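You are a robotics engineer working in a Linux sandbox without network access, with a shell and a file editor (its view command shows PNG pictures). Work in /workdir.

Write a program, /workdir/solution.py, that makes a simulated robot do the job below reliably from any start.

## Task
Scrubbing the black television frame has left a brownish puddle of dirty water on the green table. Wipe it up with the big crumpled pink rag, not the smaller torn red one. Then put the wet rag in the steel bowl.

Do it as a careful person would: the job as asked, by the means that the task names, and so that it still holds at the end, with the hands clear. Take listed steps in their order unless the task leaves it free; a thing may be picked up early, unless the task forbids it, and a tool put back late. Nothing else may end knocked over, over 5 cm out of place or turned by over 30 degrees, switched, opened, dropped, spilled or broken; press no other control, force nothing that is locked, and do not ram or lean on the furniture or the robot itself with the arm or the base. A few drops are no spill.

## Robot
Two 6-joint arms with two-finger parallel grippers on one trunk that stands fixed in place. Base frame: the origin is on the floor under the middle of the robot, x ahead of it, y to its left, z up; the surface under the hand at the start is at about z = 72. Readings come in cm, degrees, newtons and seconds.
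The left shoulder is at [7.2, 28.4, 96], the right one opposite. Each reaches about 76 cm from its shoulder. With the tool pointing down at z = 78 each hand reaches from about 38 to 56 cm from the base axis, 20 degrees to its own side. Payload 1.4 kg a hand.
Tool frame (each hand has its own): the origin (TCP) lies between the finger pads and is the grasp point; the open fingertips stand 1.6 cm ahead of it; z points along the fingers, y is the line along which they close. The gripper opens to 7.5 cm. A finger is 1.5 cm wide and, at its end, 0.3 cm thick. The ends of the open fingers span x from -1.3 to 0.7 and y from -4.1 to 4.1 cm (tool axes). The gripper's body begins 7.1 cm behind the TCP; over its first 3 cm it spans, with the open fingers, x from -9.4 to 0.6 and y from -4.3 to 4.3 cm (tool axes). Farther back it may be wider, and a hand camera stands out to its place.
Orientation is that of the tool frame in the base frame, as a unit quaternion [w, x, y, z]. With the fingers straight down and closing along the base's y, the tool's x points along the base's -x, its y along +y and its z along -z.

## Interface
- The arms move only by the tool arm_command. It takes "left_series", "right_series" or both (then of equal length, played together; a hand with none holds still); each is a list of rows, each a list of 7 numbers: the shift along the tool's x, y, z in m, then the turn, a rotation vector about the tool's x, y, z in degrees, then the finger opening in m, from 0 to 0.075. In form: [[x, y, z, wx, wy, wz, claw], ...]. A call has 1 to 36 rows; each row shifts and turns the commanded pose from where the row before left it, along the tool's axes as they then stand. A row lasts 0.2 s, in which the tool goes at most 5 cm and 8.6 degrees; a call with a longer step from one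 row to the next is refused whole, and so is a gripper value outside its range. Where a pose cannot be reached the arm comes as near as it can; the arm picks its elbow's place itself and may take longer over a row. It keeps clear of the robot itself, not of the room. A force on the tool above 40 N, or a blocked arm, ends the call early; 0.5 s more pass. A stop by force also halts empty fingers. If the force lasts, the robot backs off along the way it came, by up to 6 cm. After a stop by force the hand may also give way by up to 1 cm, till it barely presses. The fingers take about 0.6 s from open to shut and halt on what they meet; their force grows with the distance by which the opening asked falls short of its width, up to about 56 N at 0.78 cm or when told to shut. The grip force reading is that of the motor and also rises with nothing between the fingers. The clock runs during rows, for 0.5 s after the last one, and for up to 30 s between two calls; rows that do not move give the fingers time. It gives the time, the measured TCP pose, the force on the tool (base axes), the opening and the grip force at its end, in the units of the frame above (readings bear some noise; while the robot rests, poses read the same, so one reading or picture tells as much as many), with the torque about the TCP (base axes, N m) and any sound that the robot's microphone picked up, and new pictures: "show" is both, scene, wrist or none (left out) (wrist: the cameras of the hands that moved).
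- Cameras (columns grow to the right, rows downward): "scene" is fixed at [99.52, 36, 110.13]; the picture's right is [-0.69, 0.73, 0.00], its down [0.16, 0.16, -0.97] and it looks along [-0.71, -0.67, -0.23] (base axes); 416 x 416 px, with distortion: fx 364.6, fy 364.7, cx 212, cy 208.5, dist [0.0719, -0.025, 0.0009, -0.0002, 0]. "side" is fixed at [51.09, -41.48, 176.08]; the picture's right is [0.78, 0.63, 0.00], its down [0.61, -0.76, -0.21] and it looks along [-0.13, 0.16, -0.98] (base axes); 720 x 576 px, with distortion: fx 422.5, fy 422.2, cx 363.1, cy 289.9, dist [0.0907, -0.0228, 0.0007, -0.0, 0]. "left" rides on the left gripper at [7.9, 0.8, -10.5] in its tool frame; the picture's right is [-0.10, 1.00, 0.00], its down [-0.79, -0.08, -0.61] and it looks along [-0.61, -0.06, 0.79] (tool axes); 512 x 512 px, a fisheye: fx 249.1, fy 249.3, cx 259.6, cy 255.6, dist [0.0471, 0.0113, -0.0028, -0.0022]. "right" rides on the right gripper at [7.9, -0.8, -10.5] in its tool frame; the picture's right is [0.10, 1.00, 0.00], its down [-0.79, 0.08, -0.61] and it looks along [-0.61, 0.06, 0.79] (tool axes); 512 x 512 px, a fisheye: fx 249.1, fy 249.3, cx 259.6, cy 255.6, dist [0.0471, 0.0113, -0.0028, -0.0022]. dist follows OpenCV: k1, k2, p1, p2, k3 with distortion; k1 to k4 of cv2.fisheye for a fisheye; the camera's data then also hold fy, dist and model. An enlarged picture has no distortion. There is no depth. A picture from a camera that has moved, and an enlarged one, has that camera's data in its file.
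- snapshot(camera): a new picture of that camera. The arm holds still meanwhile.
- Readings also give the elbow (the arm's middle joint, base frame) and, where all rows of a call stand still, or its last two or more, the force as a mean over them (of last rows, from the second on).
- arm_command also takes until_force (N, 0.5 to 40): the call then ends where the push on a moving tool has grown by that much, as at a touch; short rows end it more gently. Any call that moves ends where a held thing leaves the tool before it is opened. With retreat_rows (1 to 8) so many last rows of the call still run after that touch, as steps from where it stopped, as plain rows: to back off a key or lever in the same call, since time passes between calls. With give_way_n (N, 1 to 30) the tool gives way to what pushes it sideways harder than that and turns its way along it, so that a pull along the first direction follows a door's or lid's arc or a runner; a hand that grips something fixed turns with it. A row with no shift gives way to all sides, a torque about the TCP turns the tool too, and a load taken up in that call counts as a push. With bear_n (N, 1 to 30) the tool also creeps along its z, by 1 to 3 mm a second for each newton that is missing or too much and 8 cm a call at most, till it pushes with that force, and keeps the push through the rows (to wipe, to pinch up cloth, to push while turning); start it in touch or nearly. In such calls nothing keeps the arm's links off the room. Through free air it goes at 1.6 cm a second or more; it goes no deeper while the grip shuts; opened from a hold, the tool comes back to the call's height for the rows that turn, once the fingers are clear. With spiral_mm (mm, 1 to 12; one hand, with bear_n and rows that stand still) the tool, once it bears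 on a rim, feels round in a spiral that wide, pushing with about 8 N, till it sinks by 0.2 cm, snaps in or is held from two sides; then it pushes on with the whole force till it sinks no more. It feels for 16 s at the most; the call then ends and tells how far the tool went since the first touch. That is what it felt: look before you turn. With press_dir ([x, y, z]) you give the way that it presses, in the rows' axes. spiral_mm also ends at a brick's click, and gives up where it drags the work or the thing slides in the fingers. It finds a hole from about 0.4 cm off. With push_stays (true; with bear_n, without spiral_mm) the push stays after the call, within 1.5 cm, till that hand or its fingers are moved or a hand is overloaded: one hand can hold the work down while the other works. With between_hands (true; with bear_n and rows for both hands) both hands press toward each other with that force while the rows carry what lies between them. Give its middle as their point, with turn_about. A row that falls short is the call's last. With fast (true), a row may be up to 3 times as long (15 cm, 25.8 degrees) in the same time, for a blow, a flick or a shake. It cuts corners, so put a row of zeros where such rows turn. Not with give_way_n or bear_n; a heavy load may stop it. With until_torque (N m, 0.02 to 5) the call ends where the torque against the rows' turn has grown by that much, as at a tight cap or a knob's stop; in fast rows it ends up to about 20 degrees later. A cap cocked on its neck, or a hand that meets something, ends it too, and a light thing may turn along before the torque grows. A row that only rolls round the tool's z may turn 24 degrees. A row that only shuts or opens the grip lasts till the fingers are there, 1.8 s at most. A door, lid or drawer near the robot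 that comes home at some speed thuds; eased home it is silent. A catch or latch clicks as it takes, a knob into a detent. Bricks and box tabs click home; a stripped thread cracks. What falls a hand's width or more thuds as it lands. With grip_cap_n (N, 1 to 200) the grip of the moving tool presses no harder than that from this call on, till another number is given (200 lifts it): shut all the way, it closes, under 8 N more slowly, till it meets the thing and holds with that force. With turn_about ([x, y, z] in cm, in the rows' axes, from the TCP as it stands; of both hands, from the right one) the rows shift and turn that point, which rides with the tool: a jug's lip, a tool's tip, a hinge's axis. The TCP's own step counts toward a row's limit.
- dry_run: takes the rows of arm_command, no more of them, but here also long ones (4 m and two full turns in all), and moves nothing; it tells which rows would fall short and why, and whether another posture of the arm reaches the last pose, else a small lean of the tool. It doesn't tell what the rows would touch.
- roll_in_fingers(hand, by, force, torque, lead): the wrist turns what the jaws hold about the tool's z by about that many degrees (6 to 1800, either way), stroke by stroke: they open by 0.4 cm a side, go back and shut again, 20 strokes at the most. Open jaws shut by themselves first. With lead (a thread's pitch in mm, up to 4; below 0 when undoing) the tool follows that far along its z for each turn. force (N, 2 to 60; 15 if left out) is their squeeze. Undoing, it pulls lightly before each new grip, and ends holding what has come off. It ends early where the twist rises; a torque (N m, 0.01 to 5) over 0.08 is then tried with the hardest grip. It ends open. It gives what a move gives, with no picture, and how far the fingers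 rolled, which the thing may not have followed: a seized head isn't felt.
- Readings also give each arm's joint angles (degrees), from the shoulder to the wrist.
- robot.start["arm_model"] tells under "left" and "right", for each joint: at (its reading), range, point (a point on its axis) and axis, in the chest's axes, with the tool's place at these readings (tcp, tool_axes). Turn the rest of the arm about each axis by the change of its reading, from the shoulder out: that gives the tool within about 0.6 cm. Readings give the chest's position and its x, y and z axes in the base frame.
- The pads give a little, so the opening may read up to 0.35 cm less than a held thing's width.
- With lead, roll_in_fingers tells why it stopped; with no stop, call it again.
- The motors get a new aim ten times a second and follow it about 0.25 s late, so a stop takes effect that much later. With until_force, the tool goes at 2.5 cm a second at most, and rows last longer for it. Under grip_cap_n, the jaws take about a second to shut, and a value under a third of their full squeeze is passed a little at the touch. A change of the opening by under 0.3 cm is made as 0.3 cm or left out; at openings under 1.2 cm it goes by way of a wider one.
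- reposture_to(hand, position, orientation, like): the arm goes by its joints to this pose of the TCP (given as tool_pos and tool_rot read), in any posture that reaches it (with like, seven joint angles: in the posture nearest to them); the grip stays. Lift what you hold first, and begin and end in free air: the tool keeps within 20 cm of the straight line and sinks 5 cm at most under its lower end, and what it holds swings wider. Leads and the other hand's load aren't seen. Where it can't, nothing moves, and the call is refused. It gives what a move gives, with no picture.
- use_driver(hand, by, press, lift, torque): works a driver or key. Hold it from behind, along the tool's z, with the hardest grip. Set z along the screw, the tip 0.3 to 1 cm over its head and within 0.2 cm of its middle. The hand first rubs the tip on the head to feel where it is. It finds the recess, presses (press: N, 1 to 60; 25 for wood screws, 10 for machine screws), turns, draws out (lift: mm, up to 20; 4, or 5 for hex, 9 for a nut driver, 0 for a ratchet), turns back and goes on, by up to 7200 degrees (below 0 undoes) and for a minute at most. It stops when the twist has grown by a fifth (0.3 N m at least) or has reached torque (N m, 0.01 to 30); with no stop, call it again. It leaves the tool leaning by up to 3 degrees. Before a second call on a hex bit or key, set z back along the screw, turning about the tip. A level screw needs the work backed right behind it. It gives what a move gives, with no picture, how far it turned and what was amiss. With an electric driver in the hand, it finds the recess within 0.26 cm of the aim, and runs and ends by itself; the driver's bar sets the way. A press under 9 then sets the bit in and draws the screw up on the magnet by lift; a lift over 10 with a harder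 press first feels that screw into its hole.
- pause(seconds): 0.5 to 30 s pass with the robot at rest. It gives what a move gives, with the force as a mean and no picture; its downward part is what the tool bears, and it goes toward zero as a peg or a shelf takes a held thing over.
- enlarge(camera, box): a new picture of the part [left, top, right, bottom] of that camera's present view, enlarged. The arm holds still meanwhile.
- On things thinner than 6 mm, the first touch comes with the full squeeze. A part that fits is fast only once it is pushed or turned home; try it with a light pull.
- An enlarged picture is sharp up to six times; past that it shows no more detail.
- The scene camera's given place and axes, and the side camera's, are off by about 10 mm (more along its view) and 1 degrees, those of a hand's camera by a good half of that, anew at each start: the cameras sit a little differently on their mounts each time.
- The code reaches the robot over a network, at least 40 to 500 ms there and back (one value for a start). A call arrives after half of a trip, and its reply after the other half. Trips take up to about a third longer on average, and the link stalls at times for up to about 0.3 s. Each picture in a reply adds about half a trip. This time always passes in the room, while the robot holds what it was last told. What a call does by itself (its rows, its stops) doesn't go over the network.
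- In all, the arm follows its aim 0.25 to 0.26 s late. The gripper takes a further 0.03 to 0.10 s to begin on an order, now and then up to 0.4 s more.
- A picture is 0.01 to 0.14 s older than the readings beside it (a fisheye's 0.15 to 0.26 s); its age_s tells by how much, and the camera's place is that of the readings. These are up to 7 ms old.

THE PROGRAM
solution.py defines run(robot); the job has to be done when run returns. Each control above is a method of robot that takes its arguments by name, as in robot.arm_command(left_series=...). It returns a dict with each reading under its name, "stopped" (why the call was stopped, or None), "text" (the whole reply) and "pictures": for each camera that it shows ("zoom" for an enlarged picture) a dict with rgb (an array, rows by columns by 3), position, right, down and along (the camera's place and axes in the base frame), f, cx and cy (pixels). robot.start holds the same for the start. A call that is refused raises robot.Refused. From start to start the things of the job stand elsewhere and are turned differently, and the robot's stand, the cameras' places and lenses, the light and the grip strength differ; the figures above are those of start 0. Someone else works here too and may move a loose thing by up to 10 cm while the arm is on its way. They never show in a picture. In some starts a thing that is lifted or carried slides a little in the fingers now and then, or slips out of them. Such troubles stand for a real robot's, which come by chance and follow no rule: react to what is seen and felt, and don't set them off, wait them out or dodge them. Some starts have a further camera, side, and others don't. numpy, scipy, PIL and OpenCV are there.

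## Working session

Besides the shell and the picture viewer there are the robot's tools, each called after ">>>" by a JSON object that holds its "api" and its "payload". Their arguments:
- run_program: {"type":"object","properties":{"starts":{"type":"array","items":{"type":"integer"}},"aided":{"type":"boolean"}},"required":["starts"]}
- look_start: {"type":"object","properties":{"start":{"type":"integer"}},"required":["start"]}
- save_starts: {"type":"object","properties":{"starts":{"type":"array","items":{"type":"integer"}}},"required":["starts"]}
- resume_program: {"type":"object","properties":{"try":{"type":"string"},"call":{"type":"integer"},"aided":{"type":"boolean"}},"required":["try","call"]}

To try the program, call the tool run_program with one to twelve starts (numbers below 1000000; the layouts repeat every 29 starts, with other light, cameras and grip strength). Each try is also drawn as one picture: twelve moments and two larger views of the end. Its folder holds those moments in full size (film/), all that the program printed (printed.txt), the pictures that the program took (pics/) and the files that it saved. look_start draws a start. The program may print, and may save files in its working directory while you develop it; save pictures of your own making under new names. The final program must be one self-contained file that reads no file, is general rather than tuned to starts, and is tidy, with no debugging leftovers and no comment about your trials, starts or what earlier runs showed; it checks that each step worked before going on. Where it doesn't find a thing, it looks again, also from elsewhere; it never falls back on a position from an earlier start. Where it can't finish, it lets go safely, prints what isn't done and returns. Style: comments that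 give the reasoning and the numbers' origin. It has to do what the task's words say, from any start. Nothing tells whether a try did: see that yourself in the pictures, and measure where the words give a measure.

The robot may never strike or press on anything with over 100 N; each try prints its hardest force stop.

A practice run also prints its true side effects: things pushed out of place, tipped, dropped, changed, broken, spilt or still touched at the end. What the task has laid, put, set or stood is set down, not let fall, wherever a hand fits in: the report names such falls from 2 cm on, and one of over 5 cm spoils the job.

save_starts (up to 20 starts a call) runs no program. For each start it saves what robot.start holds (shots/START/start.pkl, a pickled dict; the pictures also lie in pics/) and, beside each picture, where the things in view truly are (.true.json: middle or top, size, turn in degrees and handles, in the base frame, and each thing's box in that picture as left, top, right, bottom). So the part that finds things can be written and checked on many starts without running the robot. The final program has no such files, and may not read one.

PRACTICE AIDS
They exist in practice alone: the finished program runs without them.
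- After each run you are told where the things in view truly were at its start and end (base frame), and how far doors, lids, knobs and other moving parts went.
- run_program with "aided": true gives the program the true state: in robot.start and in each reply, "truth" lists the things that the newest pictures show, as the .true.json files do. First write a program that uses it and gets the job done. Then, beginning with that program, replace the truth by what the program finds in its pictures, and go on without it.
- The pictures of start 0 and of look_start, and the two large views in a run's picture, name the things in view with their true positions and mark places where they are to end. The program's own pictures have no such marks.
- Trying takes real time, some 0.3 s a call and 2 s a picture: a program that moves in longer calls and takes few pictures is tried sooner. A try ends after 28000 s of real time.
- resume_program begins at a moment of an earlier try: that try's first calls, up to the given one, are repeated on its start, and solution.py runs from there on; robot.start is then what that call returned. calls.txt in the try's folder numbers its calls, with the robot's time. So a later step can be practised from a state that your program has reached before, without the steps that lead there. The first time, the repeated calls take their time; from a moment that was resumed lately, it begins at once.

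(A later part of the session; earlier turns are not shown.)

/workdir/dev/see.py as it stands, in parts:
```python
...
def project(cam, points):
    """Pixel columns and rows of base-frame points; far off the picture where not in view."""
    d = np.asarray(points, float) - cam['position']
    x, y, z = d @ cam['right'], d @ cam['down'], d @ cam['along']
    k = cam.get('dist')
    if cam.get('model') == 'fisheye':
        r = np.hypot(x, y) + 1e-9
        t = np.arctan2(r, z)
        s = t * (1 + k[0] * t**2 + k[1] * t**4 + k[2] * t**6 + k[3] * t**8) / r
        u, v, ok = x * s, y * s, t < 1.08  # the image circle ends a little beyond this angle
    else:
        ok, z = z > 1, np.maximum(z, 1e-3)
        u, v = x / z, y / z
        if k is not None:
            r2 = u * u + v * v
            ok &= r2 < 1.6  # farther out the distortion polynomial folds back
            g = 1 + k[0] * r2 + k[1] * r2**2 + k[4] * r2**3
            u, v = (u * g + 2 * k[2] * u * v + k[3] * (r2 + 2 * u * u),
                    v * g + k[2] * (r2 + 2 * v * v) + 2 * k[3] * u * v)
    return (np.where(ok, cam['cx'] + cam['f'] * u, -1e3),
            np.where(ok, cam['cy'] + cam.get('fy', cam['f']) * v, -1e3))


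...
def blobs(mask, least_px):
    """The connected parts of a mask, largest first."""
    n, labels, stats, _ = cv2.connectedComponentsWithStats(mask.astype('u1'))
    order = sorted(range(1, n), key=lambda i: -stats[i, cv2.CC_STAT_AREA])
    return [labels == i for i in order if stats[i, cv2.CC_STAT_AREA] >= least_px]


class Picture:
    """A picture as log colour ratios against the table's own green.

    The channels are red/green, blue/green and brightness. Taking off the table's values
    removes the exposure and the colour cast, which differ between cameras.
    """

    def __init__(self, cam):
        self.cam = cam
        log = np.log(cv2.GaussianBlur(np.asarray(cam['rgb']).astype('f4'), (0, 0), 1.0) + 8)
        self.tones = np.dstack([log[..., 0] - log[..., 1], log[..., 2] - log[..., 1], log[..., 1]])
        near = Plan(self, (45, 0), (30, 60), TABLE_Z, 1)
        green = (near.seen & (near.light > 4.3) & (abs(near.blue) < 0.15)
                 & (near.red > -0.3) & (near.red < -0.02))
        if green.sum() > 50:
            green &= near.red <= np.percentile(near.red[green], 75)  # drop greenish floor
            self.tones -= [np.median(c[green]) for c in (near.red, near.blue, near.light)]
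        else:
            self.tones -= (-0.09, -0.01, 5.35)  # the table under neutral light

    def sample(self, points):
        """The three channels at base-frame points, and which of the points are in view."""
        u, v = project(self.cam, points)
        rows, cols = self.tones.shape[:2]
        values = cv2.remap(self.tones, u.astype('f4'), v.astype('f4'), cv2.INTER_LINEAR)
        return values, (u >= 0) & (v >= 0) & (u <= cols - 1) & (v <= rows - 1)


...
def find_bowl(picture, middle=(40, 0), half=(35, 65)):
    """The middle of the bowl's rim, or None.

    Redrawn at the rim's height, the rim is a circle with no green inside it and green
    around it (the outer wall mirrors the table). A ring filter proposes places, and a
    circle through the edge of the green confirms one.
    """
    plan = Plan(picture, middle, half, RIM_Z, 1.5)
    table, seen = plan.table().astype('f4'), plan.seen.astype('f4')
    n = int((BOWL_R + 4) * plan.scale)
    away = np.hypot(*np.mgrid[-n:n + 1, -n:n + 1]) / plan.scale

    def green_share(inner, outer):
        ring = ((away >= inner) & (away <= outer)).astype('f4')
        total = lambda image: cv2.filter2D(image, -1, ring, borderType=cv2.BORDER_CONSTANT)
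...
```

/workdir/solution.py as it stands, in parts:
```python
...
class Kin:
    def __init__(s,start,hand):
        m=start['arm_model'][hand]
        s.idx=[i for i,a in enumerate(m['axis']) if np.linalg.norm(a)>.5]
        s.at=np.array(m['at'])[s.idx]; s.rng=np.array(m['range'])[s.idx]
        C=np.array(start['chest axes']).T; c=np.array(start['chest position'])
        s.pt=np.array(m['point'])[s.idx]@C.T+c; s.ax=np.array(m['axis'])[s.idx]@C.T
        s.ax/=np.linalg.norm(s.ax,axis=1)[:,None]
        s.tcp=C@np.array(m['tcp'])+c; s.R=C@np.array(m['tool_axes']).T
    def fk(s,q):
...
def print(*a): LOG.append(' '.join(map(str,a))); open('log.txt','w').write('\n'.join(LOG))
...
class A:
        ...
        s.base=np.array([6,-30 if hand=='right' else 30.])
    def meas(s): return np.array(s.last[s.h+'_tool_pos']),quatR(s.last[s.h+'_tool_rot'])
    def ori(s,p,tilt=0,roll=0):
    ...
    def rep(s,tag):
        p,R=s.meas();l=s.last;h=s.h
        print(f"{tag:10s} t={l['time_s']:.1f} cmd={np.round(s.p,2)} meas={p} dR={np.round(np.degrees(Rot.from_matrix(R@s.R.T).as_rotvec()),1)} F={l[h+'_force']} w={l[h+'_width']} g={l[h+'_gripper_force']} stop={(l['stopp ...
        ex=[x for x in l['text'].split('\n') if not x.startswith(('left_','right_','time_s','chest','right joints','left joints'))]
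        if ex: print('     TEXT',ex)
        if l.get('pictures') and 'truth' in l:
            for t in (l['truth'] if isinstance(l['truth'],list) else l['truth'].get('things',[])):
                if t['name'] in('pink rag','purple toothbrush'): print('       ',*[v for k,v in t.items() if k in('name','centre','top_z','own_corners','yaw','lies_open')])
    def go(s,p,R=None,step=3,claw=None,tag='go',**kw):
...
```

View /workdir/dev/m.png

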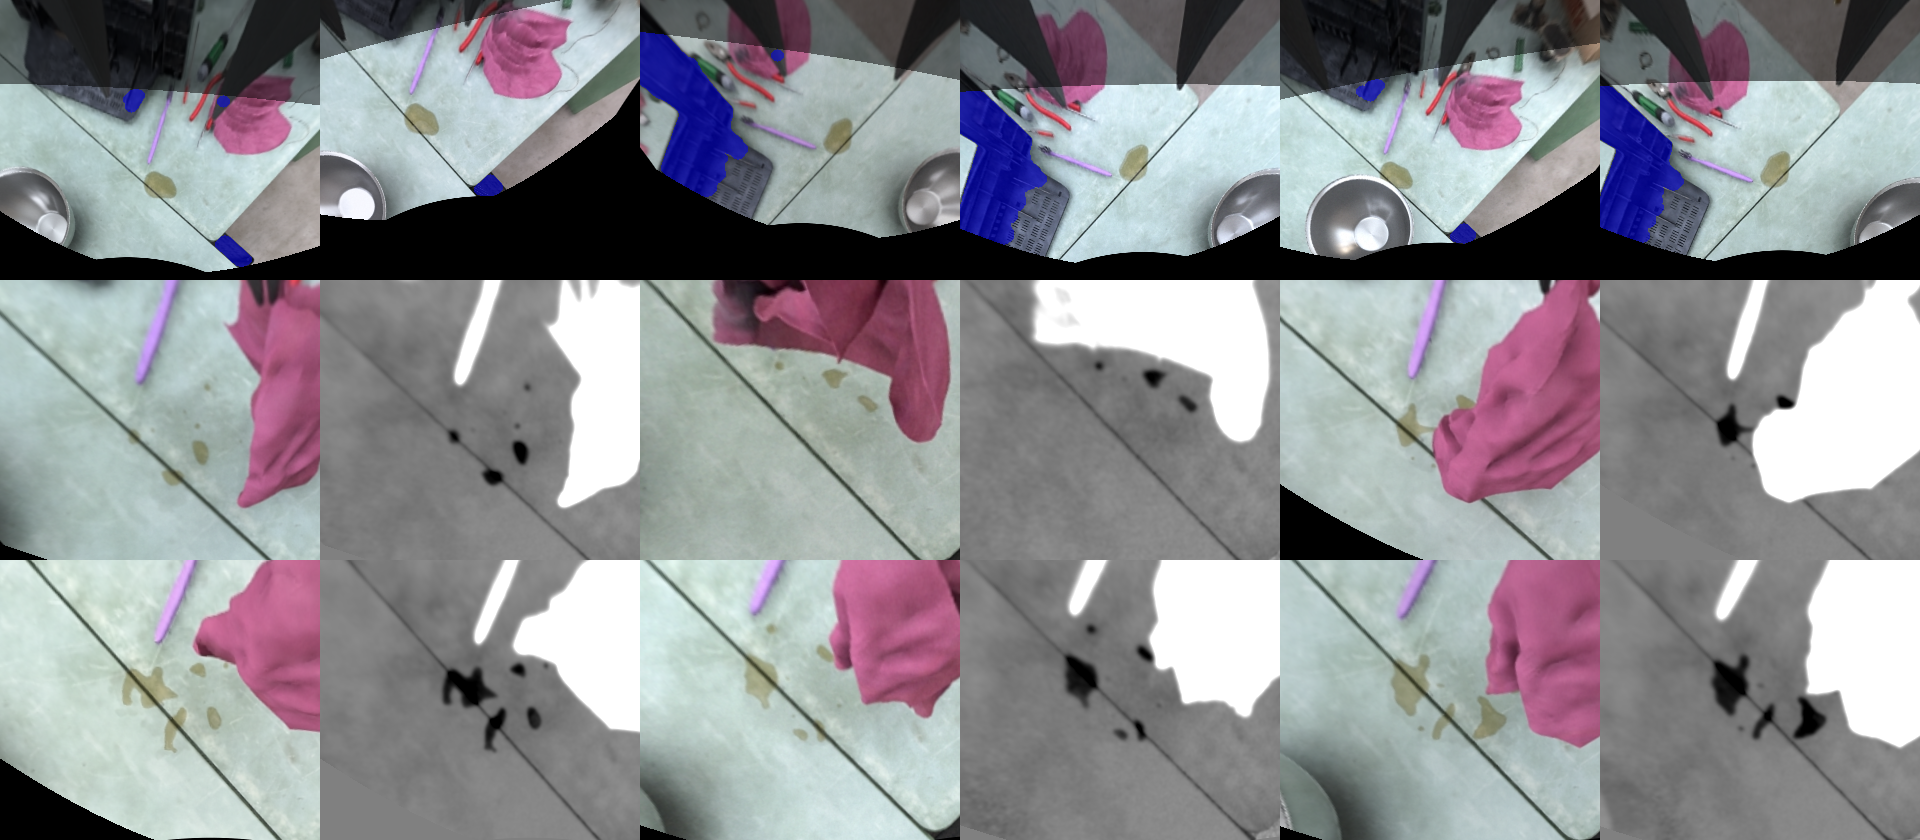

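```bash
cd /workdir; cat > dev/main.py <<'E'
"""Wipe up the puddle with the pink rag, then set the rag down in the steel bowl.

Lengths are in cm and angles in degrees, in the base frame. The arm's readings are off by
several degrees, so what is seen from afar only serves to bring the hand near: every place
that is acted on is measured again by the hand's own camera from right above it.
"""
import itertools

import cv2
import numpy as np
from scipy.spatial.transform import Rotation

TABLE_Z = 72.0                # from the robot's data; the hand feels for the exact height
TOUCH_Z = TABLE_Z + 1.6       # the fingertips stand 1.6 cm ahead of the TCP
BOWL_R, BOWL_FLOOR_R, RIM_Z = 10.0, 4.0, TABLE_Z + 9  # the bowl is 20 cm wide and 9 cm high
RAG_HANG = 21.0               # held near an edge, the rag hangs about this far down
CARRY_Z = TABLE_Z + RAG_HANG + 2
OVER_RIM_Z = RIM_Z + RAG_HANG + 1
OPEN = 7.5                    # the gripper's full opening
MAX_TILT = 38                 # tilted farther, the hand camera would come down to the table
BOWL_MARGIN = 2.0             # covers the error of the bowl's measured place
WIPE_R = 2.5                  # small circles soak the water up; long strokes smear it about
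DRY_AREA = 0.6                # cm2 of specks that may stay, of a puddle of some 40 cm2


class Stopped(Exception):
    """A move ended early, on a force or because the rag left the fingers."""


class Unfinished(Exception):
    """The job cannot be taken any further."""


LOG = []  #D
def note(*a):  #D
    LOG.append(' '.join(str(np.round(x, 2)) if isinstance(x, (np.ndarray, float, np.floating)) else str(x) for x in a))  #D
    open('log.txt', 'w').write('\n'.join(LOG) + '\n')  #D
def length(v):
    return np.linalg.norm(v, axis=-1)


def direction(degrees):
    return np.stack([np.cos(np.radians(degrees)), np.sin(np.radians(degrees))], axis=-1)


def bearing(v):
    return np.degrees(np.arctan2(v[1], v[0]))


def at_height(xy, z):
    xy = np.asarray(xy, float)[..., :2]
    return np.concatenate([xy, np.full((*xy.shape[:-1], 1), z)], axis=-1)


# ---------------------------------------------------------------- pictures

def project(cam, points):
    """Pixel columns and rows of base-frame points; far off the picture where not in view."""
    d = np.asarray(points, float) - cam['position']
    x, y, z = d @ cam['right'], d @ cam['down'], d @ cam['along']
    k = cam.get('dist')
    if cam.get('model') == 'fisheye':
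        r = np.hypot(x, y) + 1e-9
        t = np.arctan2(r, z)
        s = t * (1 + k[0] * t**2 + k[1] * t**4 + k[2] * t**6 + k[3] * t**8) / r
        u, v, ok = x * s, y * s, t < 1.08  # the image circle ends a little beyond this angle
    else:
        ok, z = z > 1, np.maximum(z, 1e-3)
        u, v = x / z, y / z
        if k is not None:
            r2 = u * u + v * v
            ok &= r2 < 1.6  # farther out the distortion polynomial folds back
            g = 1 + k[0] * r2 + k[1] * r2**2 + k[4] * r2**3
            u, v = (u * g + 2 * k[2] * u * v + k[3] * (r2 + 2 * u * u),
                    v * g + k[2] * (r2 + 2 * v * v) + 2 * k[3] * u * v)
    return (np.where(ok, cam['cx'] + cam['f'] * u, -1e3),
            np.where(ok, cam['cy'] + cam.get('fy', cam['f']) * v, -1e3))


def disc(radius_px):
    n = 2 * int(round(radius_px)) + 1
    return cv2.getStructuringElement(cv2.MORPH_ELLIPSE, (n, n))


def opened(mask, radius_px):
    return cv2.morphologyEx(mask.astype('u1'), cv2.MORPH_OPEN, disc(radius_px)) > 0


def closed(mask, radius_px):
    return cv2.morphologyEx(mask.astype('u1'), cv2.MORPH_CLOSE, disc(radius_px)) > 0


def grown(mask, radius_px):
    return cv2.dilate(mask.astype('u1'), disc(radius_px)) > 0


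def depth_in(mask):
    """For each pixel, its distance in pixels from the nearest one outside the mask."""
    return cv2.distanceTransform(mask.astype('u1'), cv2.DIST_L2, 5)


def blobs(mask, least_px):
    """The connected parts of a mask, largest first."""
    n, labels, stats, _ = cv2.connectedComponentsWithStats(mask.astype('u1'))
    order = sorted(range(1, n), key=lambda i: -stats[i, cv2.CC_STAT_AREA])
    return [labels == i for i in order if stats[i, cv2.CC_STAT_AREA] >= least_px]


class Picture:
    """A picture as log colour ratios against the table's own green.

    The channels are red/green, blue/green and brightness. Taking off the table's values
    removes the exposure and the colour cast, which differ between cameras.
    """

    def __init__(self, cam, fingertips=None):
        self.cam = cam
        self.eye = np.asarray(cam['position'], float)
        # In a hand camera's picture the gripper fills the rows below its fingertips.
        self.finger_row = np.inf if fingertips is None else project(cam, fingertips)[1] - 8
        log = np.log(cv2.GaussianBlur(np.asarray(cam['rgb']).astype('f4'), (0, 0), 1.0) + 8)
        red, green, blue = log.transpose(2, 0, 1)[:3]
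        self.tones = np.dstack([red - green, blue - green, green])
        near = Plan(self, (45, 0), (30, 60), TABLE_Z, 1)
        table = (near.seen & (near.light > 4.3) & (abs(near.blue) < 0.15)
                 & (near.red > -0.3) & (near.red < -0.02))
        if table.sum() > 50:
            table &= near.red <= np.percentile(near.red[table], 75)  # leave out greenish floor
            self.tones -= [np.median(c[table]) for c in (near.red, near.blue, near.light)]
        else:
            self.tones -= (-0.09, -0.01, 5.35)  # the table under neutral light


class Samples:
    """What a picture shows at an array of base-frame points."""

    def __init__(self, picture, points):
        u, v = project(picture.cam, points)
        rows, cols = picture.tones.shape[:2]
        values = cv2.remap(picture.tones, u.astype('f4'), v.astype('f4'), cv2.INTER_LINEAR)
        self.red, self.blue, self.light = values.transpose(2, 0, 1)
        self.seen = (u >= 0) & (v >= 0) & (u <= cols - 1) & (v <= rows - 1)
        self.off_fingers = self.seen & (v < picture.finger_row)

    def table(self):
        # Neutral grey (steel, floor) is about 0.09 redder than the table: split halfway.
        return (self.seen & (self.red < 0.045) & (self.red > -0.12) & (abs(self.blue) < 0.12)
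                & (self.light > -1.0))

    def pink(self):
        # On these axes the pink rag has a hue of 27.5 +- 2 degrees and a strength above 0.5;
        # the red rag has 18 degrees, the red tool handles 5 and the purple brush over 45.
        hue = np.degrees(np.arctan2(self.blue, self.red))
        return self.seen & (hue > 23) & (hue < 38) & (np.hypot(self.red, self.blue) > 0.45)

    def brown(self):
        # The puddle is 0.26 less blue and 0.10 redder than the table; thin smears show
        # about two thirds of that, the table's own mottling under 0.06.
        return (self.seen & (self.blue < -0.1) & (self.red > 0.015) & (self.red < 0.2)
                & (self.light > -1.2))


class Plan(Samples):
    """A picture redrawn as seen from straight above, for things that lie at height z."""

    def __init__(self, picture, middle, half, z, px_per_cm):
        axes = [m + np.arange(-h, h, 1 / px_per_cm)
                for m, h in zip(middle, np.broadcast_to(half, 2))]
        self.xy = np.dstack(np.meshgrid(*axes, indexing='ij'))
        self.eye, self.z, self.scale = picture.eye, z, px_per_cm
        super().__init__(picture, at_height(self.xy, z))

    def area(self, mask):
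        return mask.sum() / self.scale**2

    def behind_bowl(self, bowl):
        """Where the bowl stands, or hides the table from this camera."""
        if bowl is None:
            return np.zeros_like(self.seen)
        shrink = (self.eye[2] - RIM_Z) / (self.eye[2] - self.z)
        at_rim = self.eye[:2] + (self.xy - self.eye[:2]) * shrink
        return (length(at_rim - bowl) < BOWL_R + 1) | (length(self.xy - bowl) < BOWL_FLOOR_R + 3)


# ---------------------------------------------------------------- finding things

def rag_patch(picture, middle=(50, 0), half=(40, 80)):
    """The biggest pink patch as (plan, mask), or None. Its folds lie 1.5 cm high on average."""
    plan = Plan(picture, middle, half, TABLE_Z + 1.5, 2)
    found = blobs(opened(closed(plan.pink(), 1), 2), 25 * plan.scale**2)  # 25 cm2: balled up
    return (plan, found[0]) if found else None


def find_rag(picture):
    patch = rag_patch(picture)
    return None if patch is None else patch[0].xy[patch[1]].mean(0)


def find_puddle(picture, middle=(45, 0), half=(30, 65)):
    """The middle of the biggest brown patch that has bare table around it, or None."""
    plan = Plan(picture, middle, half, TABLE_Z, 3)
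    table = plan.table()
    for patch in blobs(closed(opened(plan.brown(), 1), 2), 8 * plan.scale**2):
        ring = grown(patch, 3 * plan.scale) & ~grown(patch, plan.scale)
        if plan.area(patch) < 200 and table[ring].mean() > 0.5:  # else cardboard or wood
            return plan.xy[patch].mean(0)
    return None


def find_bowl(picture, middle=(40, 0), half=(35, 65)):
    """The middle of the bowl's rim, or None.

    Redrawn at its own height, the rim is a circle with no green inside it and green all
    around it (the outer wall mirrors the table). A ring filter proposes places, and a
    circle fitted to the edge of the green confirms one.
    """
    plan = Plan(picture, middle, half, RIM_Z, 1.5)
    table, seen = plan.table().astype('f4'), plan.seen.astype('f4')
    n = int((BOWL_R + 4) * plan.scale)
    away = np.hypot(*np.mgrid[-n:n + 1, -n:n + 1]) / plan.scale

    def green_share(inner, outer):
        ring = ((away >= inner) & (away <= outer)).astype('f4')
        green, shown = (cv2.filter2D(image, -1, ring, borderType=cv2.BORDER_CONSTANT)
                        for image in (table, seen))
        return green / np.maximum(shown, 0.4 * ring.sum())

    score = green_share(BOWL_R + 0.3, BOWL_R + 2.5) - 2 * green_share(0, BOWL_R - 1)
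    fits = []
    while len(fits) < 4 and score.max() > 0.1:
        peak = plan.xy[np.unravel_index(score.argmax(), score.shape)]
        fits.append(fit_rim(picture, peak))
        score[length(plan.xy - peak) < 5] = -1
    share, centre, radius = max(fits, key=lambda fit: fit[0], default=(0, None, None))
    note('   rim', float(share), centre if share else '', radius if share else '')  #D
    if share < 0.36:  # other curved edges fit up to a third of a circle
        return None
    # A rim that looks too big is nearer to the camera than assumed: scale its distance.
    return picture.eye[:2] + (centre - picture.eye[:2]) * BOWL_R / radius


def fit_rim(picture, guess):
    """(share of the circumference that fits, centre, radius) of a rim near the guess."""
    rays = direction(np.arange(0, 360, 4))
    xy = guess + rays[:, None] * np.arange(BOWL_R - 5, BOWL_R + 5, 0.1)[None, :, None]
    shown = Samples(picture, at_height(xy, RIM_Z))
    green = shown.table()
    steel = shown.seen & ~green & ~shown.pink() & (shown.light > -1.2)  # fingers are darker
    run = 8  # an edge is 0.8 cm of steel followed by as much of green
    steel, green = (np.lib.stride_tricks.sliding_window_view(mask, run, axis=1).mean(2)
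                    for mask in (steel, green))
    step = steel[:, :-run] + green[:, run:]
    edge = xy[np.arange(len(rays)), step.argmax(1) + run][step.max(1) > 1.5]
    best = np.zeros(len(edge), bool)
    rng = np.random.default_rng(0)
    for _ in range(150 if len(edge) > 15 else 0):
        centre, radius = circle_through(rng.choice(edge, 3, replace=False))
        close = abs(length(edge - centre) - radius) < 0.3
        if abs(radius / BOWL_R - 1) < 0.2 and close.sum() > best.sum():
            best = close
    if not best.any():
        return 0, None, None
    return (best.sum() / len(rays), *circle_through(edge[best]))


def circle_through(points):
    lhs = np.c_[2 * points, np.ones(len(points))]
    x, y, k = np.linalg.lstsq(lhs, (points**2).sum(1), rcond=None)[0]
    return np.array([x, y]), np.sqrt(max(k + x * x + y * y, 1e-6))


def agreed_place(find, pictures):
    """The median of what several pictures say, or None if none shows the thing."""
    places = [place for place in map(find, pictures) if place is not None]
    return np.median(places, axis=0) if places else None


class TableMap:
    """Where the hand camera has seen bare table, and big dark things such as the TV frame.

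    The map has one cell per cm. An upright thing also marks the table that it hides,
    which errs on the safe side.
    """
    MIDDLE, HALF = np.array([50, 0]), np.array([50, 90])

    def __init__(self):
        self.bare = np.zeros(2 * self.HALF, bool)
        self.dark = np.zeros(2 * self.HALF, bool)

    def add(self, picture, bowl):
        plan = Plan(picture, self.MIDDLE, self.HALF, TABLE_Z, 1)
        bowl_mask = plan.behind_bowl(bowl)
        self.bare |= opened(closed(plan.table() | plan.pink() | plan.brown(), 1), 2)
        dark = plan.off_fingers & (plan.light < -0.9) & ~plan.pink() & ~bowl_mask
        for patch in blobs(opened(dark, 1), 40):  # hand tools cover less than 40 cm2
            self.dark |= patch

    def _read(self, layer, xy):
        cell = np.clip(np.round(xy - self.MIDDLE + self.HALF).astype(int), 0, 2 * self.HALF - 1)
        return layer[cell[..., 0], cell[..., 1]]

    def room(self, xy):
        """The distance from the nearest dark thing."""
        return self._read(depth_in(~self.dark), xy)

    def inland(self, xy):
        """The distance from the table's edge."""
        return self._read(depth_in(closed(self.bare, 3)), xy)


# ---------------------------------------------------------------- the arm

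def hand_outline(opening):
    """Points on the outside of the fingers, the gripper's body and its camera (tool axes)."""
    points = []
    for side, base_x in itertools.product((-1, 1), (-1, -8)):
        # The fingers are wedges, 3.8 cm thick where they meet the body.
        points += list(np.linspace([0, side * (opening / 2 + 0.3), 1.6],
                                   [base_x, side * (opening / 2 + 3.8), -7.1], 6))
    points += list(at_height([-4.4, 0] + 5 * direction(np.arange(0, 360, 30)), -7.1))
    points += list(itertools.product((6.4, 9.4), (-2.3, 2.3), (-9, -12)))
    points += [(2, 0, -10), (4, 0, -10), (0, 0, 1.6)]  # the camera's bracket, the grip's middle
    return np.array(points)


def bowl_gap(points, bowl):
    """How near the points come to the bowl when they are lowered straight to their places."""
    out, up = length(points[..., :2] - bowl) - BOWL_R, points[..., 2] - RIM_Z
    slope = np.arctan2(RIM_Z - TABLE_Z, BOWL_R - BOWL_FLOOR_R)  # the wall, taken as a cone
    to_wall = up * np.cos(slope) - out * np.sin(slope)
    return np.where(up > 0, np.hypot(out, up), np.where(out < 0, to_wall, out)).min()


class Arm:
    """One arm. Rows are relative, so this keeps track of the commanded pose."""

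    def __init__(self, robot, hand):
        self.robot, self.hand, self.reply = robot, hand, robot.start
        self.pos, self.rot = self.measured()
        self.opening = OPEN
        model = robot.start['arm_model'][hand]
        joints = np.array(model['point'])
        turret, shoulder, _, elbow, wrist = (joints[:5] @ np.array(robot.start['chest axes'])
                                             + robot.start['chest position'])
        self.base = turret[:2]
        self.side = np.sign(self.base[1])
        self.shoulder = np.array([length(shoulder[:2] - self.base), shoulder[2]])
        self.span = length(elbow - shoulder) + length(wrist - elbow)
        self.wrist = np.array(model['tool_axes']) @ (joints[4] - model['tcp'])

    def reading(self, name):
        return self.reply[f'{self.hand}_{name}']

    def measured(self):
        w, x, y, z = self.reading('tool_rot')
        return np.array(self.reading('tool_pos')), Rotation.from_quat([x, y, z, w]).as_matrix()

    def fingertips(self):
        pos, rot = self.measured()
        return pos + rot @ [0, 0, TOUCH_Z - TABLE_Z]

    def outward(self, xy):
        away = np.asarray(xy)[..., :2] - self.base
        return away / length(away)[..., None]

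    def orientation(self, pos, tilt, yaw=0, lean=0):
        """Fingers down, turned left by yaw, pointed left by lean and outward by tilt."""
        angles = [yaw, lean, -tilt]
        turn = (Rotation.from_euler('z', bearing(self.outward(pos)), degrees=True)
                * Rotation.from_euler('zxy', angles, degrees=True))
        return turn.as_matrix() @ np.diag([-1.0, 1, -1])

    def yaw_to_see(self, pos, target):
        """The yaw that puts a target beside the fingers and the rag in the hand's picture."""
        off = bearing(target - pos[:2]) - bearing(self.outward(pos))
        off = (off + 180) % 360 - 180
        return float(np.clip(off - np.copysign(80, off), -80, 80))

    def reaches(self, pos, rot):
        """Whether a pose leaves the elbow bent and the wrist short of its stop."""
        wrist = pos + rot @ self.wrist
        line = np.array([length(wrist[:2] - self.base), wrist[2]]) - self.shoulder
        stretch = length(line) / self.span
        if stretch > 0.978:
            return False
        forearm = bearing(line) - np.degrees(np.arccos(stretch))  # the two links are alike
        fingers = bearing([rot[:2, 2] @ self.outward(wrist), rot[2, 2]])
        return forearm - fingers < 95  # the wrist bends down by 102 degrees at most

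    def within_reach(self, pos, tilt, yaw=0):
        """The pose at pos, tilted more and then drawn inward as far as the reach demands."""
        pos = np.array(pos, float)
        for _ in range(100):
            rot = self.orientation(pos, tilt, yaw)
            if self.reaches(pos, rot):
                break
            if tilt < MAX_TILT:
                tilt += 1
            else:
                pos[:2] -= 0.5 * self.outward(pos)
        return pos, rot

    def move(self, path, rot=None, step=2.5):
        """Go through one or more points at `step` cm a row, turning on the way to the first."""
        rows = []
        rot = self.rot if rot is None else rot
        for point in np.atleast_2d(path):
            turn = Rotation.from_matrix(self.rot.T @ rot).as_rotvec(degrees=True)
            n = int(np.ceil(max(length(point - self.pos) / step, length(turn) / 7, 1)))
            for k in range(n):
                axes = self.rot @ Rotation.from_rotvec(turn * k / n, degrees=True).as_matrix()
                rows.append([*(point - self.pos) @ axes / n / 100, *turn / n])
            self.pos, self.rot = np.array(point, float), rot
        for first in range(0, len(rows), 36):  # a call takes 36 rows
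            self._send(rows[first:first + 36])

    def grip(self, opening):
        self.opening = opening
        self._send([[0] * 6] * (1 if opening else 2))  # shutting on cloth is slow

    def _send(self, rows):
        series = [[*map(float, row), self.opening / 100] for row in rows]
        self.reply = self.robot.arm_command(**{f'{self.hand}_series': series})
        note(' ', self.hand[0], 't', float(self.reply['time_s']), 'cmd', self.pos, 'tilt', float(np.degrees(np.arccos(-self.rot[2, 2]))), 'off', self.measured()[0] - self.pos, 'F', self.reading('force'), 'w', self.reading('width'), self.reading('gripper_force'), *[x for x in self.reply['text'].split('\n') if not x.startswith(('left_', 'right_', 'time_s', 'chest', 'right joints', 'left joints', 'stops so far'))])  #D
        if self.reply['stopped']:
            self.pos, self.rot = self.measured()
            raise Stopped(self.reply['stopped'])

    def rise(self, z):
        """Go straight up, drawing inward only where the reach demands it."""
        for height in (min(z, RIM_Z + 4), z):  # no sideways move before the rim is cleared
            pos = at_height(self.pos, height)
            if height > self.pos[2] + 0.5 and self.reaches(pos, self.rot) and height == z:
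                self.move(pos)
        if z > self.pos[2] + 0.5:
            tilt = bearing([-self.rot[2, 2], self.rot[:2, 2] @ self.outward(self.pos)])
            yaw = bearing(-self.rot[:2, 0]) - bearing(self.outward(self.pos))
            for height in (RIM_Z + 3, z):
                if self.pos[2] + 0.5 < height <= z:
                    self.move(*self.within_reach(at_height(self.pos, height), tilt, yaw))

    def press_down(self, depth):
        """From free air, lower the hand until its command lies `depth` under what it touches.

        The force readings drown in friction, but the soft joints give about 2.5 N for each
        cm that the hand is held back, so that distance serves as the measure.
        """
        sag = np.clip(self.measured()[0][2] - self.pos[2], -0.5, 1.0)
        self.move(at_height(self.pos, min(self.pos[2], TOUCH_Z + 4)))
        z = TOUCH_Z - depth
        for _ in range(4):
            self.move(at_height(self.pos, z), step=1)
            held = self.measured()[0][2] - z - sag
            if abs(held - depth) < 0.5:
                return
            z += held - depth - (0.5 if held < 0.4 else 0)
        raise Unfinished('the hand does not feel the table where it should be')

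    def look(self):
        cam = self.robot.snapshot(camera=self.hand)['pictures'][self.hand]
        return Picture(cam, self.fingertips())

    def to_post(self, heading=0, z=CARRY_Z + 2):
        """Go to a high, drawn-in pose that overlooks the table along a heading."""
        self.move(*self.within_reach(at_height(self.base + 27 * direction(heading), z), 28), step=3)


# ---------------------------------------------------------------- the job

class Job:
    def __init__(self, robot):
        self.robot = robot
        self.arms = [Arm(robot, 'left'), Arm(robot, 'right')]
        self.arm = None
        self.map = TableMap()
        self.rag = self.puddle = self.bowl = None  # where each was last seen
        self.water = None       # points of the table that are still wet
        self.water_area = np.inf
        self.clutter = None     # points of the things that lie near the puddle
        self.holding = False
        self.misses = 0         # pinches that caught nothing
        self.lean = 0           # sideways correction that levels the fingertips
        self.missed_at = None   # the rag's middle before the last miss
        self.wipes = 0
        self.view_shift = None  # (lookout, its error on the untouched puddle)
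        self.in_bowl = False

    def wet(self):
        return self.water_area > DRY_AREA

    def wiping_due(self):
        # From the third wipe on a few drops are no reason to rub on next to the brush.
        limit = DRY_AREA if self.wipes < 3 else 2.5 * DRY_AREA
        return self.water_area > limit and self.wipes < 7

    def work(self):
        """Do whichever step is due, so that a slip or a stop anywhere is made up for."""
        stops = 0
        for _ in range(40):
            try:
                if self.arm is None:
                    self.get_bearings()
                elif self.water is None:
                    self.study_puddle()
                elif not self.holding:
                    self.fetch_rag()
                elif self.wiping_due():
                    self.wipe()
                else:
                    self.put_in_bowl()
                    if self.in_bowl:
                        return
            except Stopped as stop:
                note('STOP', stop)  #D
                stops += 1
                if stops > 10:
                    raise Unfinished(f'the arm keeps being stopped ({stop})')
                self.recover()
        raise Unfinished('the steps keep failing')

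    def recover(self):
        """After a stop, rise clear of everything and see whether the rag is still held."""
        if self.arm is None:
            return
        for _ in range(3):
            try:
                self.arm.rise(CARRY_Z)
                break
            except Stopped:
                continue
        self.arm.pos, self.arm.rot = self.arm.measured()
        if self.arm.opening == 0:
            self.look_holding()

    # ------------------------------------------------------------ looking

    def look(self):
        """A picture from the empty hand; it also goes into the map."""
        picture = self.arm.look()
        self.track_bowl(picture)
        self.map.add(picture, self.bowl)
        return picture

    def look_holding(self):
        """A picture from the raised hand, which also tells whether the rag hangs from it."""
        picture = self.arm.look()
        sideways = self.arm.rot[:, 1]
        below = np.array([[self.arm.fingertips() + y * sideways - [0, 0, z]
                           for y in np.linspace(-1.5, 1.5, 7)] for z in np.linspace(0.5, 2.5, 5)])
        self.holding = Samples(picture, below).pink().mean() > 0.25
        note('holding', float(Samples(picture, below).pink().mean()))  #D
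        if not self.holding:
            self.rag = self.arm.pos[:2].copy()  # if it slipped out, it lies about here
        return picture

    def track_bowl(self, picture):
        """Someone may shift the bowl at any time. Gives the shift, or None if it is not seen."""
        if self.bowl is None:
            return None
        place = find_bowl(picture, self.bowl, 18)
        if place is None:
            return None
        shift, self.bowl = length(place - self.bowl), place
        note('bowl', place, 'shift', shift)  #D
        return shift

    def search(self, find, name, arms=None):
        """Look for a thing from several high places, and last with the fixed cameras."""
        note('SEARCH', name)  #D
        for arm in arms or [self.arm]:
            z = OVER_RIM_Z if self.holding else CARRY_Z + 2
            arm.rise(z)
            for heading in (0, -30, -60, 30):  # negative: toward the other arm
                arm.to_post(heading * arm.side, z)
                place = find(arm.look())
                if place is not None:
                    return place
            arm.to_post(0, z)
        fixed = [camera for camera in self.robot.start['pictures']
                 if camera not in ('left', 'right')]
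        place = agreed_place(find, [Picture(self.robot.snapshot(camera=camera)['pictures'][camera])
                                    for camera in fixed])
        if place is None:
            raise Unfinished(f'the {name} is nowhere to be seen')
        return place

    def get_bearings(self):
        """Place the things roughly, choose the arm nearer to the rag and park the other."""
        pictures = [Picture(cam) for cam in self.robot.start['pictures'].values()]
        self.rag, self.puddle, self.bowl = (agreed_place(find, pictures)
                                            for find in (find_rag, find_puddle, find_bowl))
        note('bearings', self.rag, self.puddle, self.bowl)  #D
        if self.rag is None:
            for arm in self.arms:
                arm.to_post()
            self.rag = self.search(find_rag, 'pink rag', self.arms)
        working, idle = sorted(self.arms, key=lambda arm: length(self.rag - arm.base))
        idle.to_post()
        self.arm = working

    def study_puddle(self):
        """Map the surroundings, then measure the puddle from close above."""
        arm = self.arm
        if self.bowl is None:
            self.bowl = self.search(find_bowl, 'steel bowl')
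        if self.puddle is None:
            self.puddle = self.search(find_puddle, 'puddle')
        arm.rise(CARRY_Z)
        arm.to_post(bearing((self.puddle + self.rag) / 2 - arm.base))
        picture = self.look()
        seen = find_rag(picture)
        self.rag = self.rag if seen is None else seen
        for _ in range(3):
            # The fingertips pass 3 cm over the bowl's rim, should it stand near.
            pos = at_height(self.puddle, RIM_Z + 5)
            arm.move(*arm.within_reach(pos, 10, arm.yaw_to_see(pos, self.bowl)), step=3)
            picture = self.look()
            self.puddle = find_puddle(picture, pos[:2], 15)
            note('puddle', self.puddle)  #D
            if self.puddle is None:
                self.puddle = self.search(find_puddle, 'puddle')
            elif length(self.puddle - pos[:2]) < 4:
                break
        else:
            raise Unfinished('the puddle cannot be made out from close by')
        plan = Plan(picture, self.puddle, 14, TABLE_Z, 4)
        water = opened(plan.brown(), 1) & (length(plan.xy - self.puddle) < 9)
        other = plan.off_fingers & ~plan.table() & ~grown(water, 2) & ~plan.behind_bowl(self.bowl)
        self.clutter = plan.xy[opened(other, 2)][::4]  # opening removes the seam in the table
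        self.water, self.water_area = plan.xy[water], plan.area(water)
        note('water', self.water_area, 'clutter', len(self.clutter), length(self.clutter - self.puddle).min(initial=99))  #D

    # ------------------------------------------------------------ postures

    def posture(self, pos, tilt, opening, yaw=0, lean=0, play=0):
        """The orientation nearest to the given one that reaches pos and clears the bowl.

        `play` is how far the hand will move about sideways. None if there is no such one.
        """
        around = at_height(play * direction(np.arange(0, 360, 45)), 0)[:, None]
        outline = hand_outline(opening)
        changes = itertools.product(range(-40, 41, 2), (0, -30, 30, -60, 60), (0, -10, 10, -20, 20))
        for d_tilt, d_yaw, d_lean in sorted(changes, key=lambda c: np.abs(c) @ [1, 0.4, 1.5]):
            if -6 <= tilt + d_tilt <= MAX_TILT + 1 and abs(yaw + d_yaw) <= 90:
                rot = self.arm.orientation(pos, tilt + d_tilt, yaw + d_yaw, lean + d_lean)
                if (self.arm.reaches(pos, rot)
                        and bowl_gap(pos + outline @ rot.T + around, self.bowl) >= BOWL_MARGIN):
                    note('posture', tilt + d_tilt, yaw + d_yaw, lean + d_lean)  #D
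                    return rot
        return None

    # ------------------------------------------------------------ taking the rag

    def choose_pinch(self, plan, mask):
        """(place, orientation, opening) for a pinch as near to the rag's middle as can be.

        In the middle the cloth is crumpled, so it folds easily between the fingers, and
        held there it hangs shortest and spreads evenly for wiping.
        """
        arm = self.arm
        points, inset = plan.xy[::2, ::2][mask[::2, ::2]], depth_in(mask)[::2, ::2][mask[::2, ::2]]
        outward = arm.outward(points)
        far = arm.within_reach(at_height(arm.base + 100 * outward[0], TOUCH_Z - 1), MAX_TILT)[0]
        beyond = length(points - arm.base) - length(far[:2] - arm.base)
        # The slanted hand is lower than the TV frame up to 22 cm behind its fingertips,
        # and it is 15 cm wide with the fingers open.
        room = self.map.room(points + np.arange(-22, 5, 3)[:, None, None] * outward).min(0)
        # After two misses, try another fold.
        aside = (0, 0, 2.5, -2.5)[self.misses % 4] * outward[0] @ [[0, 1], [-1, 0]]
        cost = (length(points - plan.xy[mask].mean(0) - aside) + 3 * np.maximum(0, 10 - room)
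                + np.maximum(0, 5 - inset / plan.scale))
        cost[(beyond > 0) | (room < 7)] = np.inf
        tried = []
        for i in np.argsort(cost):
            if np.isinf(cost[i]) or len(tried) > 12:
                break
            if any(length(points[i] - place) < 2 for place in tried):
                continue
            tried.append(points[i])
            in_bowl = length(points[i] - self.bowl) < BOWL_R
            opening = 4.0 if in_bowl else OPEN
            # 32 degrees of tilt keep the whole rag in view and reach across the table.
            rot = self.posture(at_height(points[i], TOUCH_Z), 8 if in_bowl else 32, opening,
                               lean=self.lean)
            if rot is not None:
                note('pinch at', points[i], 'middle', plan.xy[mask].mean(0), 'area', plan.area(mask), 'room', room[i], 'inset', inset[i] / plan.scale)  #D
                return points[i], rot, opening
        return None

    def fetch_rag(self):
        """Close in on the rag over three looks, pinch it and lift it."""
        arm = self.arm
        if self.misses >= 8:
            raise Unfinished('the fingers get no hold on the rag')
        if self.missed_at is None:
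            # Stand back so far that the rough place is safe and the whole rag shows.
            arm.rise(RIM_Z + 7)
            distance = np.clip(length(self.rag - arm.base) - 14, 25, 42)
            pos = at_height(arm.base + distance * arm.outward(self.rag), RIM_Z + 7)
            arm.move(*arm.within_reach(pos, 30), step=3)
        if arm.opening != OPEN:
            arm.grip(OPEN)
        for looks in range(5):
            patch = rag_patch(self.look(), self.rag, 28)
            choice = patch and self.choose_pinch(*patch)
            if not choice:
                self.misses += 1
                self.missed_at = None
                self.rag = self.search(find_rag, 'pink rag')
                return
            self.rag = patch[0].xy[patch[1]].mean(0)
            place, rot, opening = choice
            if self.missed_at is not None:
                # If only one finger bore on the cloth, it has dragged the rag toward the
                # other one instead of folding it: lower that other finger.
                drag = (self.rag - self.missed_at) @ arm.rot[:2, 1]
                self.lean = np.clip(self.lean - 4 * np.sign(drag) * (abs(drag) > 1), -8, 8)
                note('drag', drag, 'lean', self.lean)  #D
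                self.missed_at = None
                place, rot, opening = self.choose_pinch(*patch) or choice
            if length(place - arm.pos[:2]) < 3.5 and arm.pos[2] < RIM_Z + 6:
                break
            self.hover(place, rot)
        hovering, hover_rot = arm.pos, arm.rot
        near_bowl = length(place - self.bowl) < 28
        arm.move(at_height(place, arm.pos[2] if near_bowl else TOUCH_Z + 5), rot, step=1.5)
        if opening != OPEN:
            arm.grip(opening)
        arm.press_down(2.0 if self.misses == 0 else 3.0)
        arm.grip(0)
        # A fold of the rag reads 0.15 to 0.7 cm. Much more means a tool is caught in it.
        if not 0.05 < arm.reading('width') < 1.3:
            self.misses += 1
            arm.move(at_height(arm.pos, TOUCH_Z + 1.5))
            arm.grip(opening)
            arm.move(at_height(arm.pos, hovering[2] if near_bowl else TOUCH_Z + 5))
            arm.move(hovering, hover_rot)
            self.missed_at = self.rag
            return
        arm.rise(OVER_RIM_Z if near_bowl else CARRY_Z)
        self.look_holding()
        self.misses += not self.holding

    def hover(self, place, rot):
        """Hold the fingers over a place: just over the folds, or over the rim near the bowl."""
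        arm = self.arm
        pos = at_height(place, RIM_Z + (5 if length(place - self.bowl) < 28 else 0))
        while not arm.reaches(pos, rot) and length(pos[:2] - place) < 10:
            pos[:2] -= 0.5 * arm.outward(pos)
        arm.move(pos, rot)

    # ------------------------------------------------------------ wiping

    def lookouts(self):
        """Poses from which the puddle's place shows beside the hanging rag, best first."""
        arm, ranked = self.arm, []
        for angle in range(0, 360, 15):
            # 18 cm aside, the rag no longer hides any of the wiped patch.
            wanted = at_height(self.puddle + 18 * direction(angle), CARRY_Z)
            yaw = arm.yaw_to_see(wanted, self.puddle)
            pos, rot = arm.within_reach(wanted, 6, yaw)
            room, from_bowl = self.map.room(pos[:2]), length(pos[:2] - self.bowl)
            if room > 12 and from_bowl > BOWL_R + 6 and length(pos - wanted) < 2:
                # Stay over the table, where a rag that slips out can be picked up again.
                cost = (np.degrees(np.arccos(-rot[2, 2])) / 2 + abs(yaw) / 10 + max(0, 16 - room)
                        + 3 * max(0, 8 - self.map.inland(pos[:2])) + 2 * max(0, 21 - from_bowl))
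                ranked.append((cost, angle, pos, rot))
        return [(pos, rot) for _, _, pos, rot in sorted(ranked, key=lambda entry: entry[:2])]

    def go_carrying(self, pos, rot):
        """Carry the rag to a pose, over the rim's height if the way leads past the bowl."""
        arm = self.arm
        way = np.linspace(arm.pos, pos, 20)[:, :2]
        if length(way - self.bowl).min() < BOWL_R + 5 and pos[2] < OVER_RIM_Z:
            arm.rise(OVER_RIM_Z)
            arm.move(*arm.within_reach(at_height(pos, OVER_RIM_Z), 20))
        arm.move(pos, rot)

    def inspect(self):
        """See what is still wet, from further lookouts while part of the patch is hidden."""
        water = judged = False
        used = []
        for pos, rot in self.lookouts():
            if len(used) == 3 or any(length(pos - earlier) < 8 for earlier in used):
                continue
            used.append(pos)
            self.go_carrying(pos, rot)
            picture = self.look_holding()
            if not self.holding:
                return
            self.track_bowl(picture)
            if self.wipes == 0:
                # The untouched puddle shows how far this slanting view misplaces things.
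                seen = find_puddle(picture, self.puddle, 14)
                self.view_shift = pos, np.zeros(2) if seen is None else seen - self.puddle
                note('view shift', *self.view_shift)  #D
                return
            shift = self.view_shift[1] * (length(pos - self.view_shift[0]) < 6)
            plan = Plan(picture, self.puddle + shift, 14, TABLE_Z, 8)
            off_centre = length(plan.xy - self.puddle - shift)
            bare = plan.table()
            spots = opened(plan.brown() & ~plan.behind_bowl(self.bowl), 2) & (off_centre < 13)
            water = water | spots
            judged = judged | closed(bare | spots, 4)
            note('inspect', pos, 'area', plan.area(water), 'judged', judged[off_centre < 8].mean())  #D
            # Smears reach about 8 cm from the middle; the brush covers a little of that.
            if judged[off_centre < 8].mean() > 0.9 or plan.area(water) > 5 * DRY_AREA:
                break
        if used and (judged[off_centre < 5].mean() > 0.8 or plan.area(water) > DRY_AREA):
            self.water, self.water_area = (plan.xy - shift)[water], plan.area(water)
        elif self.view_shift is None:
            self.view_shift = self.arm.pos, np.zeros(2)

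    def wipe_centres(self):
        """Places to circle about, best first: on the most water, and off the things nearby."""
        steps = np.arange(-10, 10.1, 0.5)
        places = self.puddle + np.array(list(itertools.product(steps, steps)))
        water = self.water[::1 + len(self.water) // 300]
        # The pressed rag soaks well within 4 cm of the fingers, and thinly beyond.
        cover = np.exp(-(length(places[:, None] - water) / 6)**2).mean(1)
        room = length(places[:, None] - self.clutter).min(1, initial=np.inf)
        score = cover * np.clip((room - 3.5) / 3, 0, 1)  # 6.5 cm off, only loose cloth gets there
        return places[np.argsort(-score)]

    def wipe(self):
        """Lay the rag on the water, rub it in two small circles, and look at the result."""
        arm = self.arm
        if self.view_shift is None:
            self.inspect()
            return
        centres = self.wipe_centres()
        pos = at_height(centres[0], CARRY_Z)
        self.go_carrying(*arm.within_reach(pos, 10, arm.yaw_to_see(pos, self.bowl)))
        self.track_bowl(self.look_holding())
        if not self.holding:
            return
        yaw = arm.yaw_to_see(pos, self.bowl)
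        for extra in np.arange(0, 8):  # give way to the bowl, if it stands that near
            centre = centres[0] + extra * direction(bearing(centres[0] - self.bowl))
            rot = self.posture(at_height(centre, TOUCH_Z), 10, 0, yaw, play=WIPE_R)
            if rot is not None:
                break
        else:
            raise Unfinished('the bowl leaves no room to wipe')
        note('wipe at', centre, 'extra', extra)  #D
        arm.move(at_height(centre, RIM_Z + 4), rot)
        if (self.track_bowl(arm.look()) or 0) > 3:
            arm.rise(CARRY_Z)
            return
        arm.press_down(1.0)
        circles = centre + WIPE_R * direction(np.arange(0, 721, 15))
        arm.move(at_height(circles, arm.pos[2]), step=0.9)
        self.wipes += 1
        arm.rise(CARRY_Z)
        self.inspect()

    # ------------------------------------------------------------ putting the rag away

    def centre_over_bowl(self):
        """Carry the rag over the rim until the hand stands over the bowl's middle."""
        arm = self.arm
        arm.rise(OVER_RIM_Z)
        for _ in range(6):
            arm.move(*arm.within_reach(at_height(self.bowl, OVER_RIM_Z), 18))
            picture = self.look_holding()
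            if not self.holding:
                return
            shift = self.track_bowl(picture)
            if shift is None:
                self.bowl = self.search(find_bowl, 'steel bowl')
            elif shift < 3:
                return
        raise Unfinished('the bowl cannot be made out from above')

    def release_pose(self):
        """The lowest pose in the bowl that keeps the hand and its camera off the rim.

        5 cm over the bowl's floor the bunched rag rests on it, so nothing is let fall.
        """
        for z in np.arange(TABLE_Z + 5, RIM_Z + 1):
            for short in (0, 1.5, 3):
                pos = at_height(self.bowl - short * self.arm.outward(self.bowl), z)
                rot = self.posture(pos, 8, 5)
                if rot is not None:
                    return pos, rot
        raise Unfinished('the bowl is out of reach')

    def put_in_bowl(self):
        """Lower the rag into the bowl in stages, let go, and check that all of it is in."""
        arm = self.arm
        self.centre_over_bowl()
        if not self.holding:
            return
        for z in (RIM_Z + 11, RIM_Z + 3):
            pos, rot = self.release_pose()
            arm.move(*arm.within_reach(at_height(pos, z), 8), step=2)
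            shift = self.track_bowl(arm.look())
            if shift is None or shift > 2.5:  # it is no longer where it was: start from above
                return
        arm.move(*self.release_pose(), step=1.5)
        if (self.track_bowl(arm.look()) or 0) > 3.5:
            return
        arm.grip(5)
        self.holding = False
        arm.rise(CARRY_Z)
        self.in_bowl = self.rag_lies_in_bowl()

    def rag_lies_in_bowl(self):
        """Whether the rim encloses all of the rag, as seen from above the bowl."""
        arm = self.arm
        for _ in range(3):
            picture = arm.look()
            shift = self.track_bowl(picture)
            if shift is None:
                self.bowl = self.search(find_bowl, 'steel bowl')
            elif length(self.bowl - arm.pos[:2]) < 6:
                break
            arm.move(*arm.within_reach(at_height(self.bowl, CARRY_Z), 10))
        plan = Plan(picture, self.bowl, 22, RIM_Z, 2)
        pink = opened(plan.pink(), 1)
        outside = length(plan.xy - self.bowl) > BOWL_R + 0.5
        self.rag = self.bowl
        note('in bowl', plan.area(pink & ~outside), 'outside', plan.area(pink & outside))  #D
        return plan.area(pink & ~outside) > 8 and plan.area(pink & outside) < 2

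    def finish(self):
        """Set down whatever is still held, and draw the hand back."""
        arm = self.arm
        if arm is None:
            return
        if arm.opening == 0:
            arm.rise(CARRY_Z)
            for pos, rot in self.lookouts()[:1]:  # a lookout lies over free table
                self.go_carrying(pos, rot)
            arm.move(at_height(arm.pos, TOUCH_Z + 2))
            arm.grip(5)
        arm.rise(CARRY_Z)
        arm.to_post()


def run(robot):
    job = Job(robot)
    try:
        job.work()
    except (Unfinished, robot.Refused) as trouble:
        print(f'Giving up: {trouble}.')
    try:
        job.finish()
    except (Stopped, robot.Refused) as trouble:
        print(f'The hand could not be drawn back: {trouble}')
    if job.water_area > 2.5 * DRY_AREA:
        print('Not done: the puddle is not wiped up.')
    if not job.in_bowl:
        print('Not done: the rag is not in the bowl.')
    print('wipes', job.wipes, 'left', job.water_area, 'misses', job.misses, 't', job.arm.reply['time_s'])  #D
E
cat > dev/build.sh <<'E'
#!/bin/bash
# build.sh dev|final
cd /workdir
if [ "$1" = final ]; then grep -v '#D$' dev/main.py > solution.py; else cp dev/main.py solution.py; fi
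python3 -m py_compile solution.py && echo built $1
E
chmod +x dev/build.sh; dev/build.sh dev
```

```text
built dev
```

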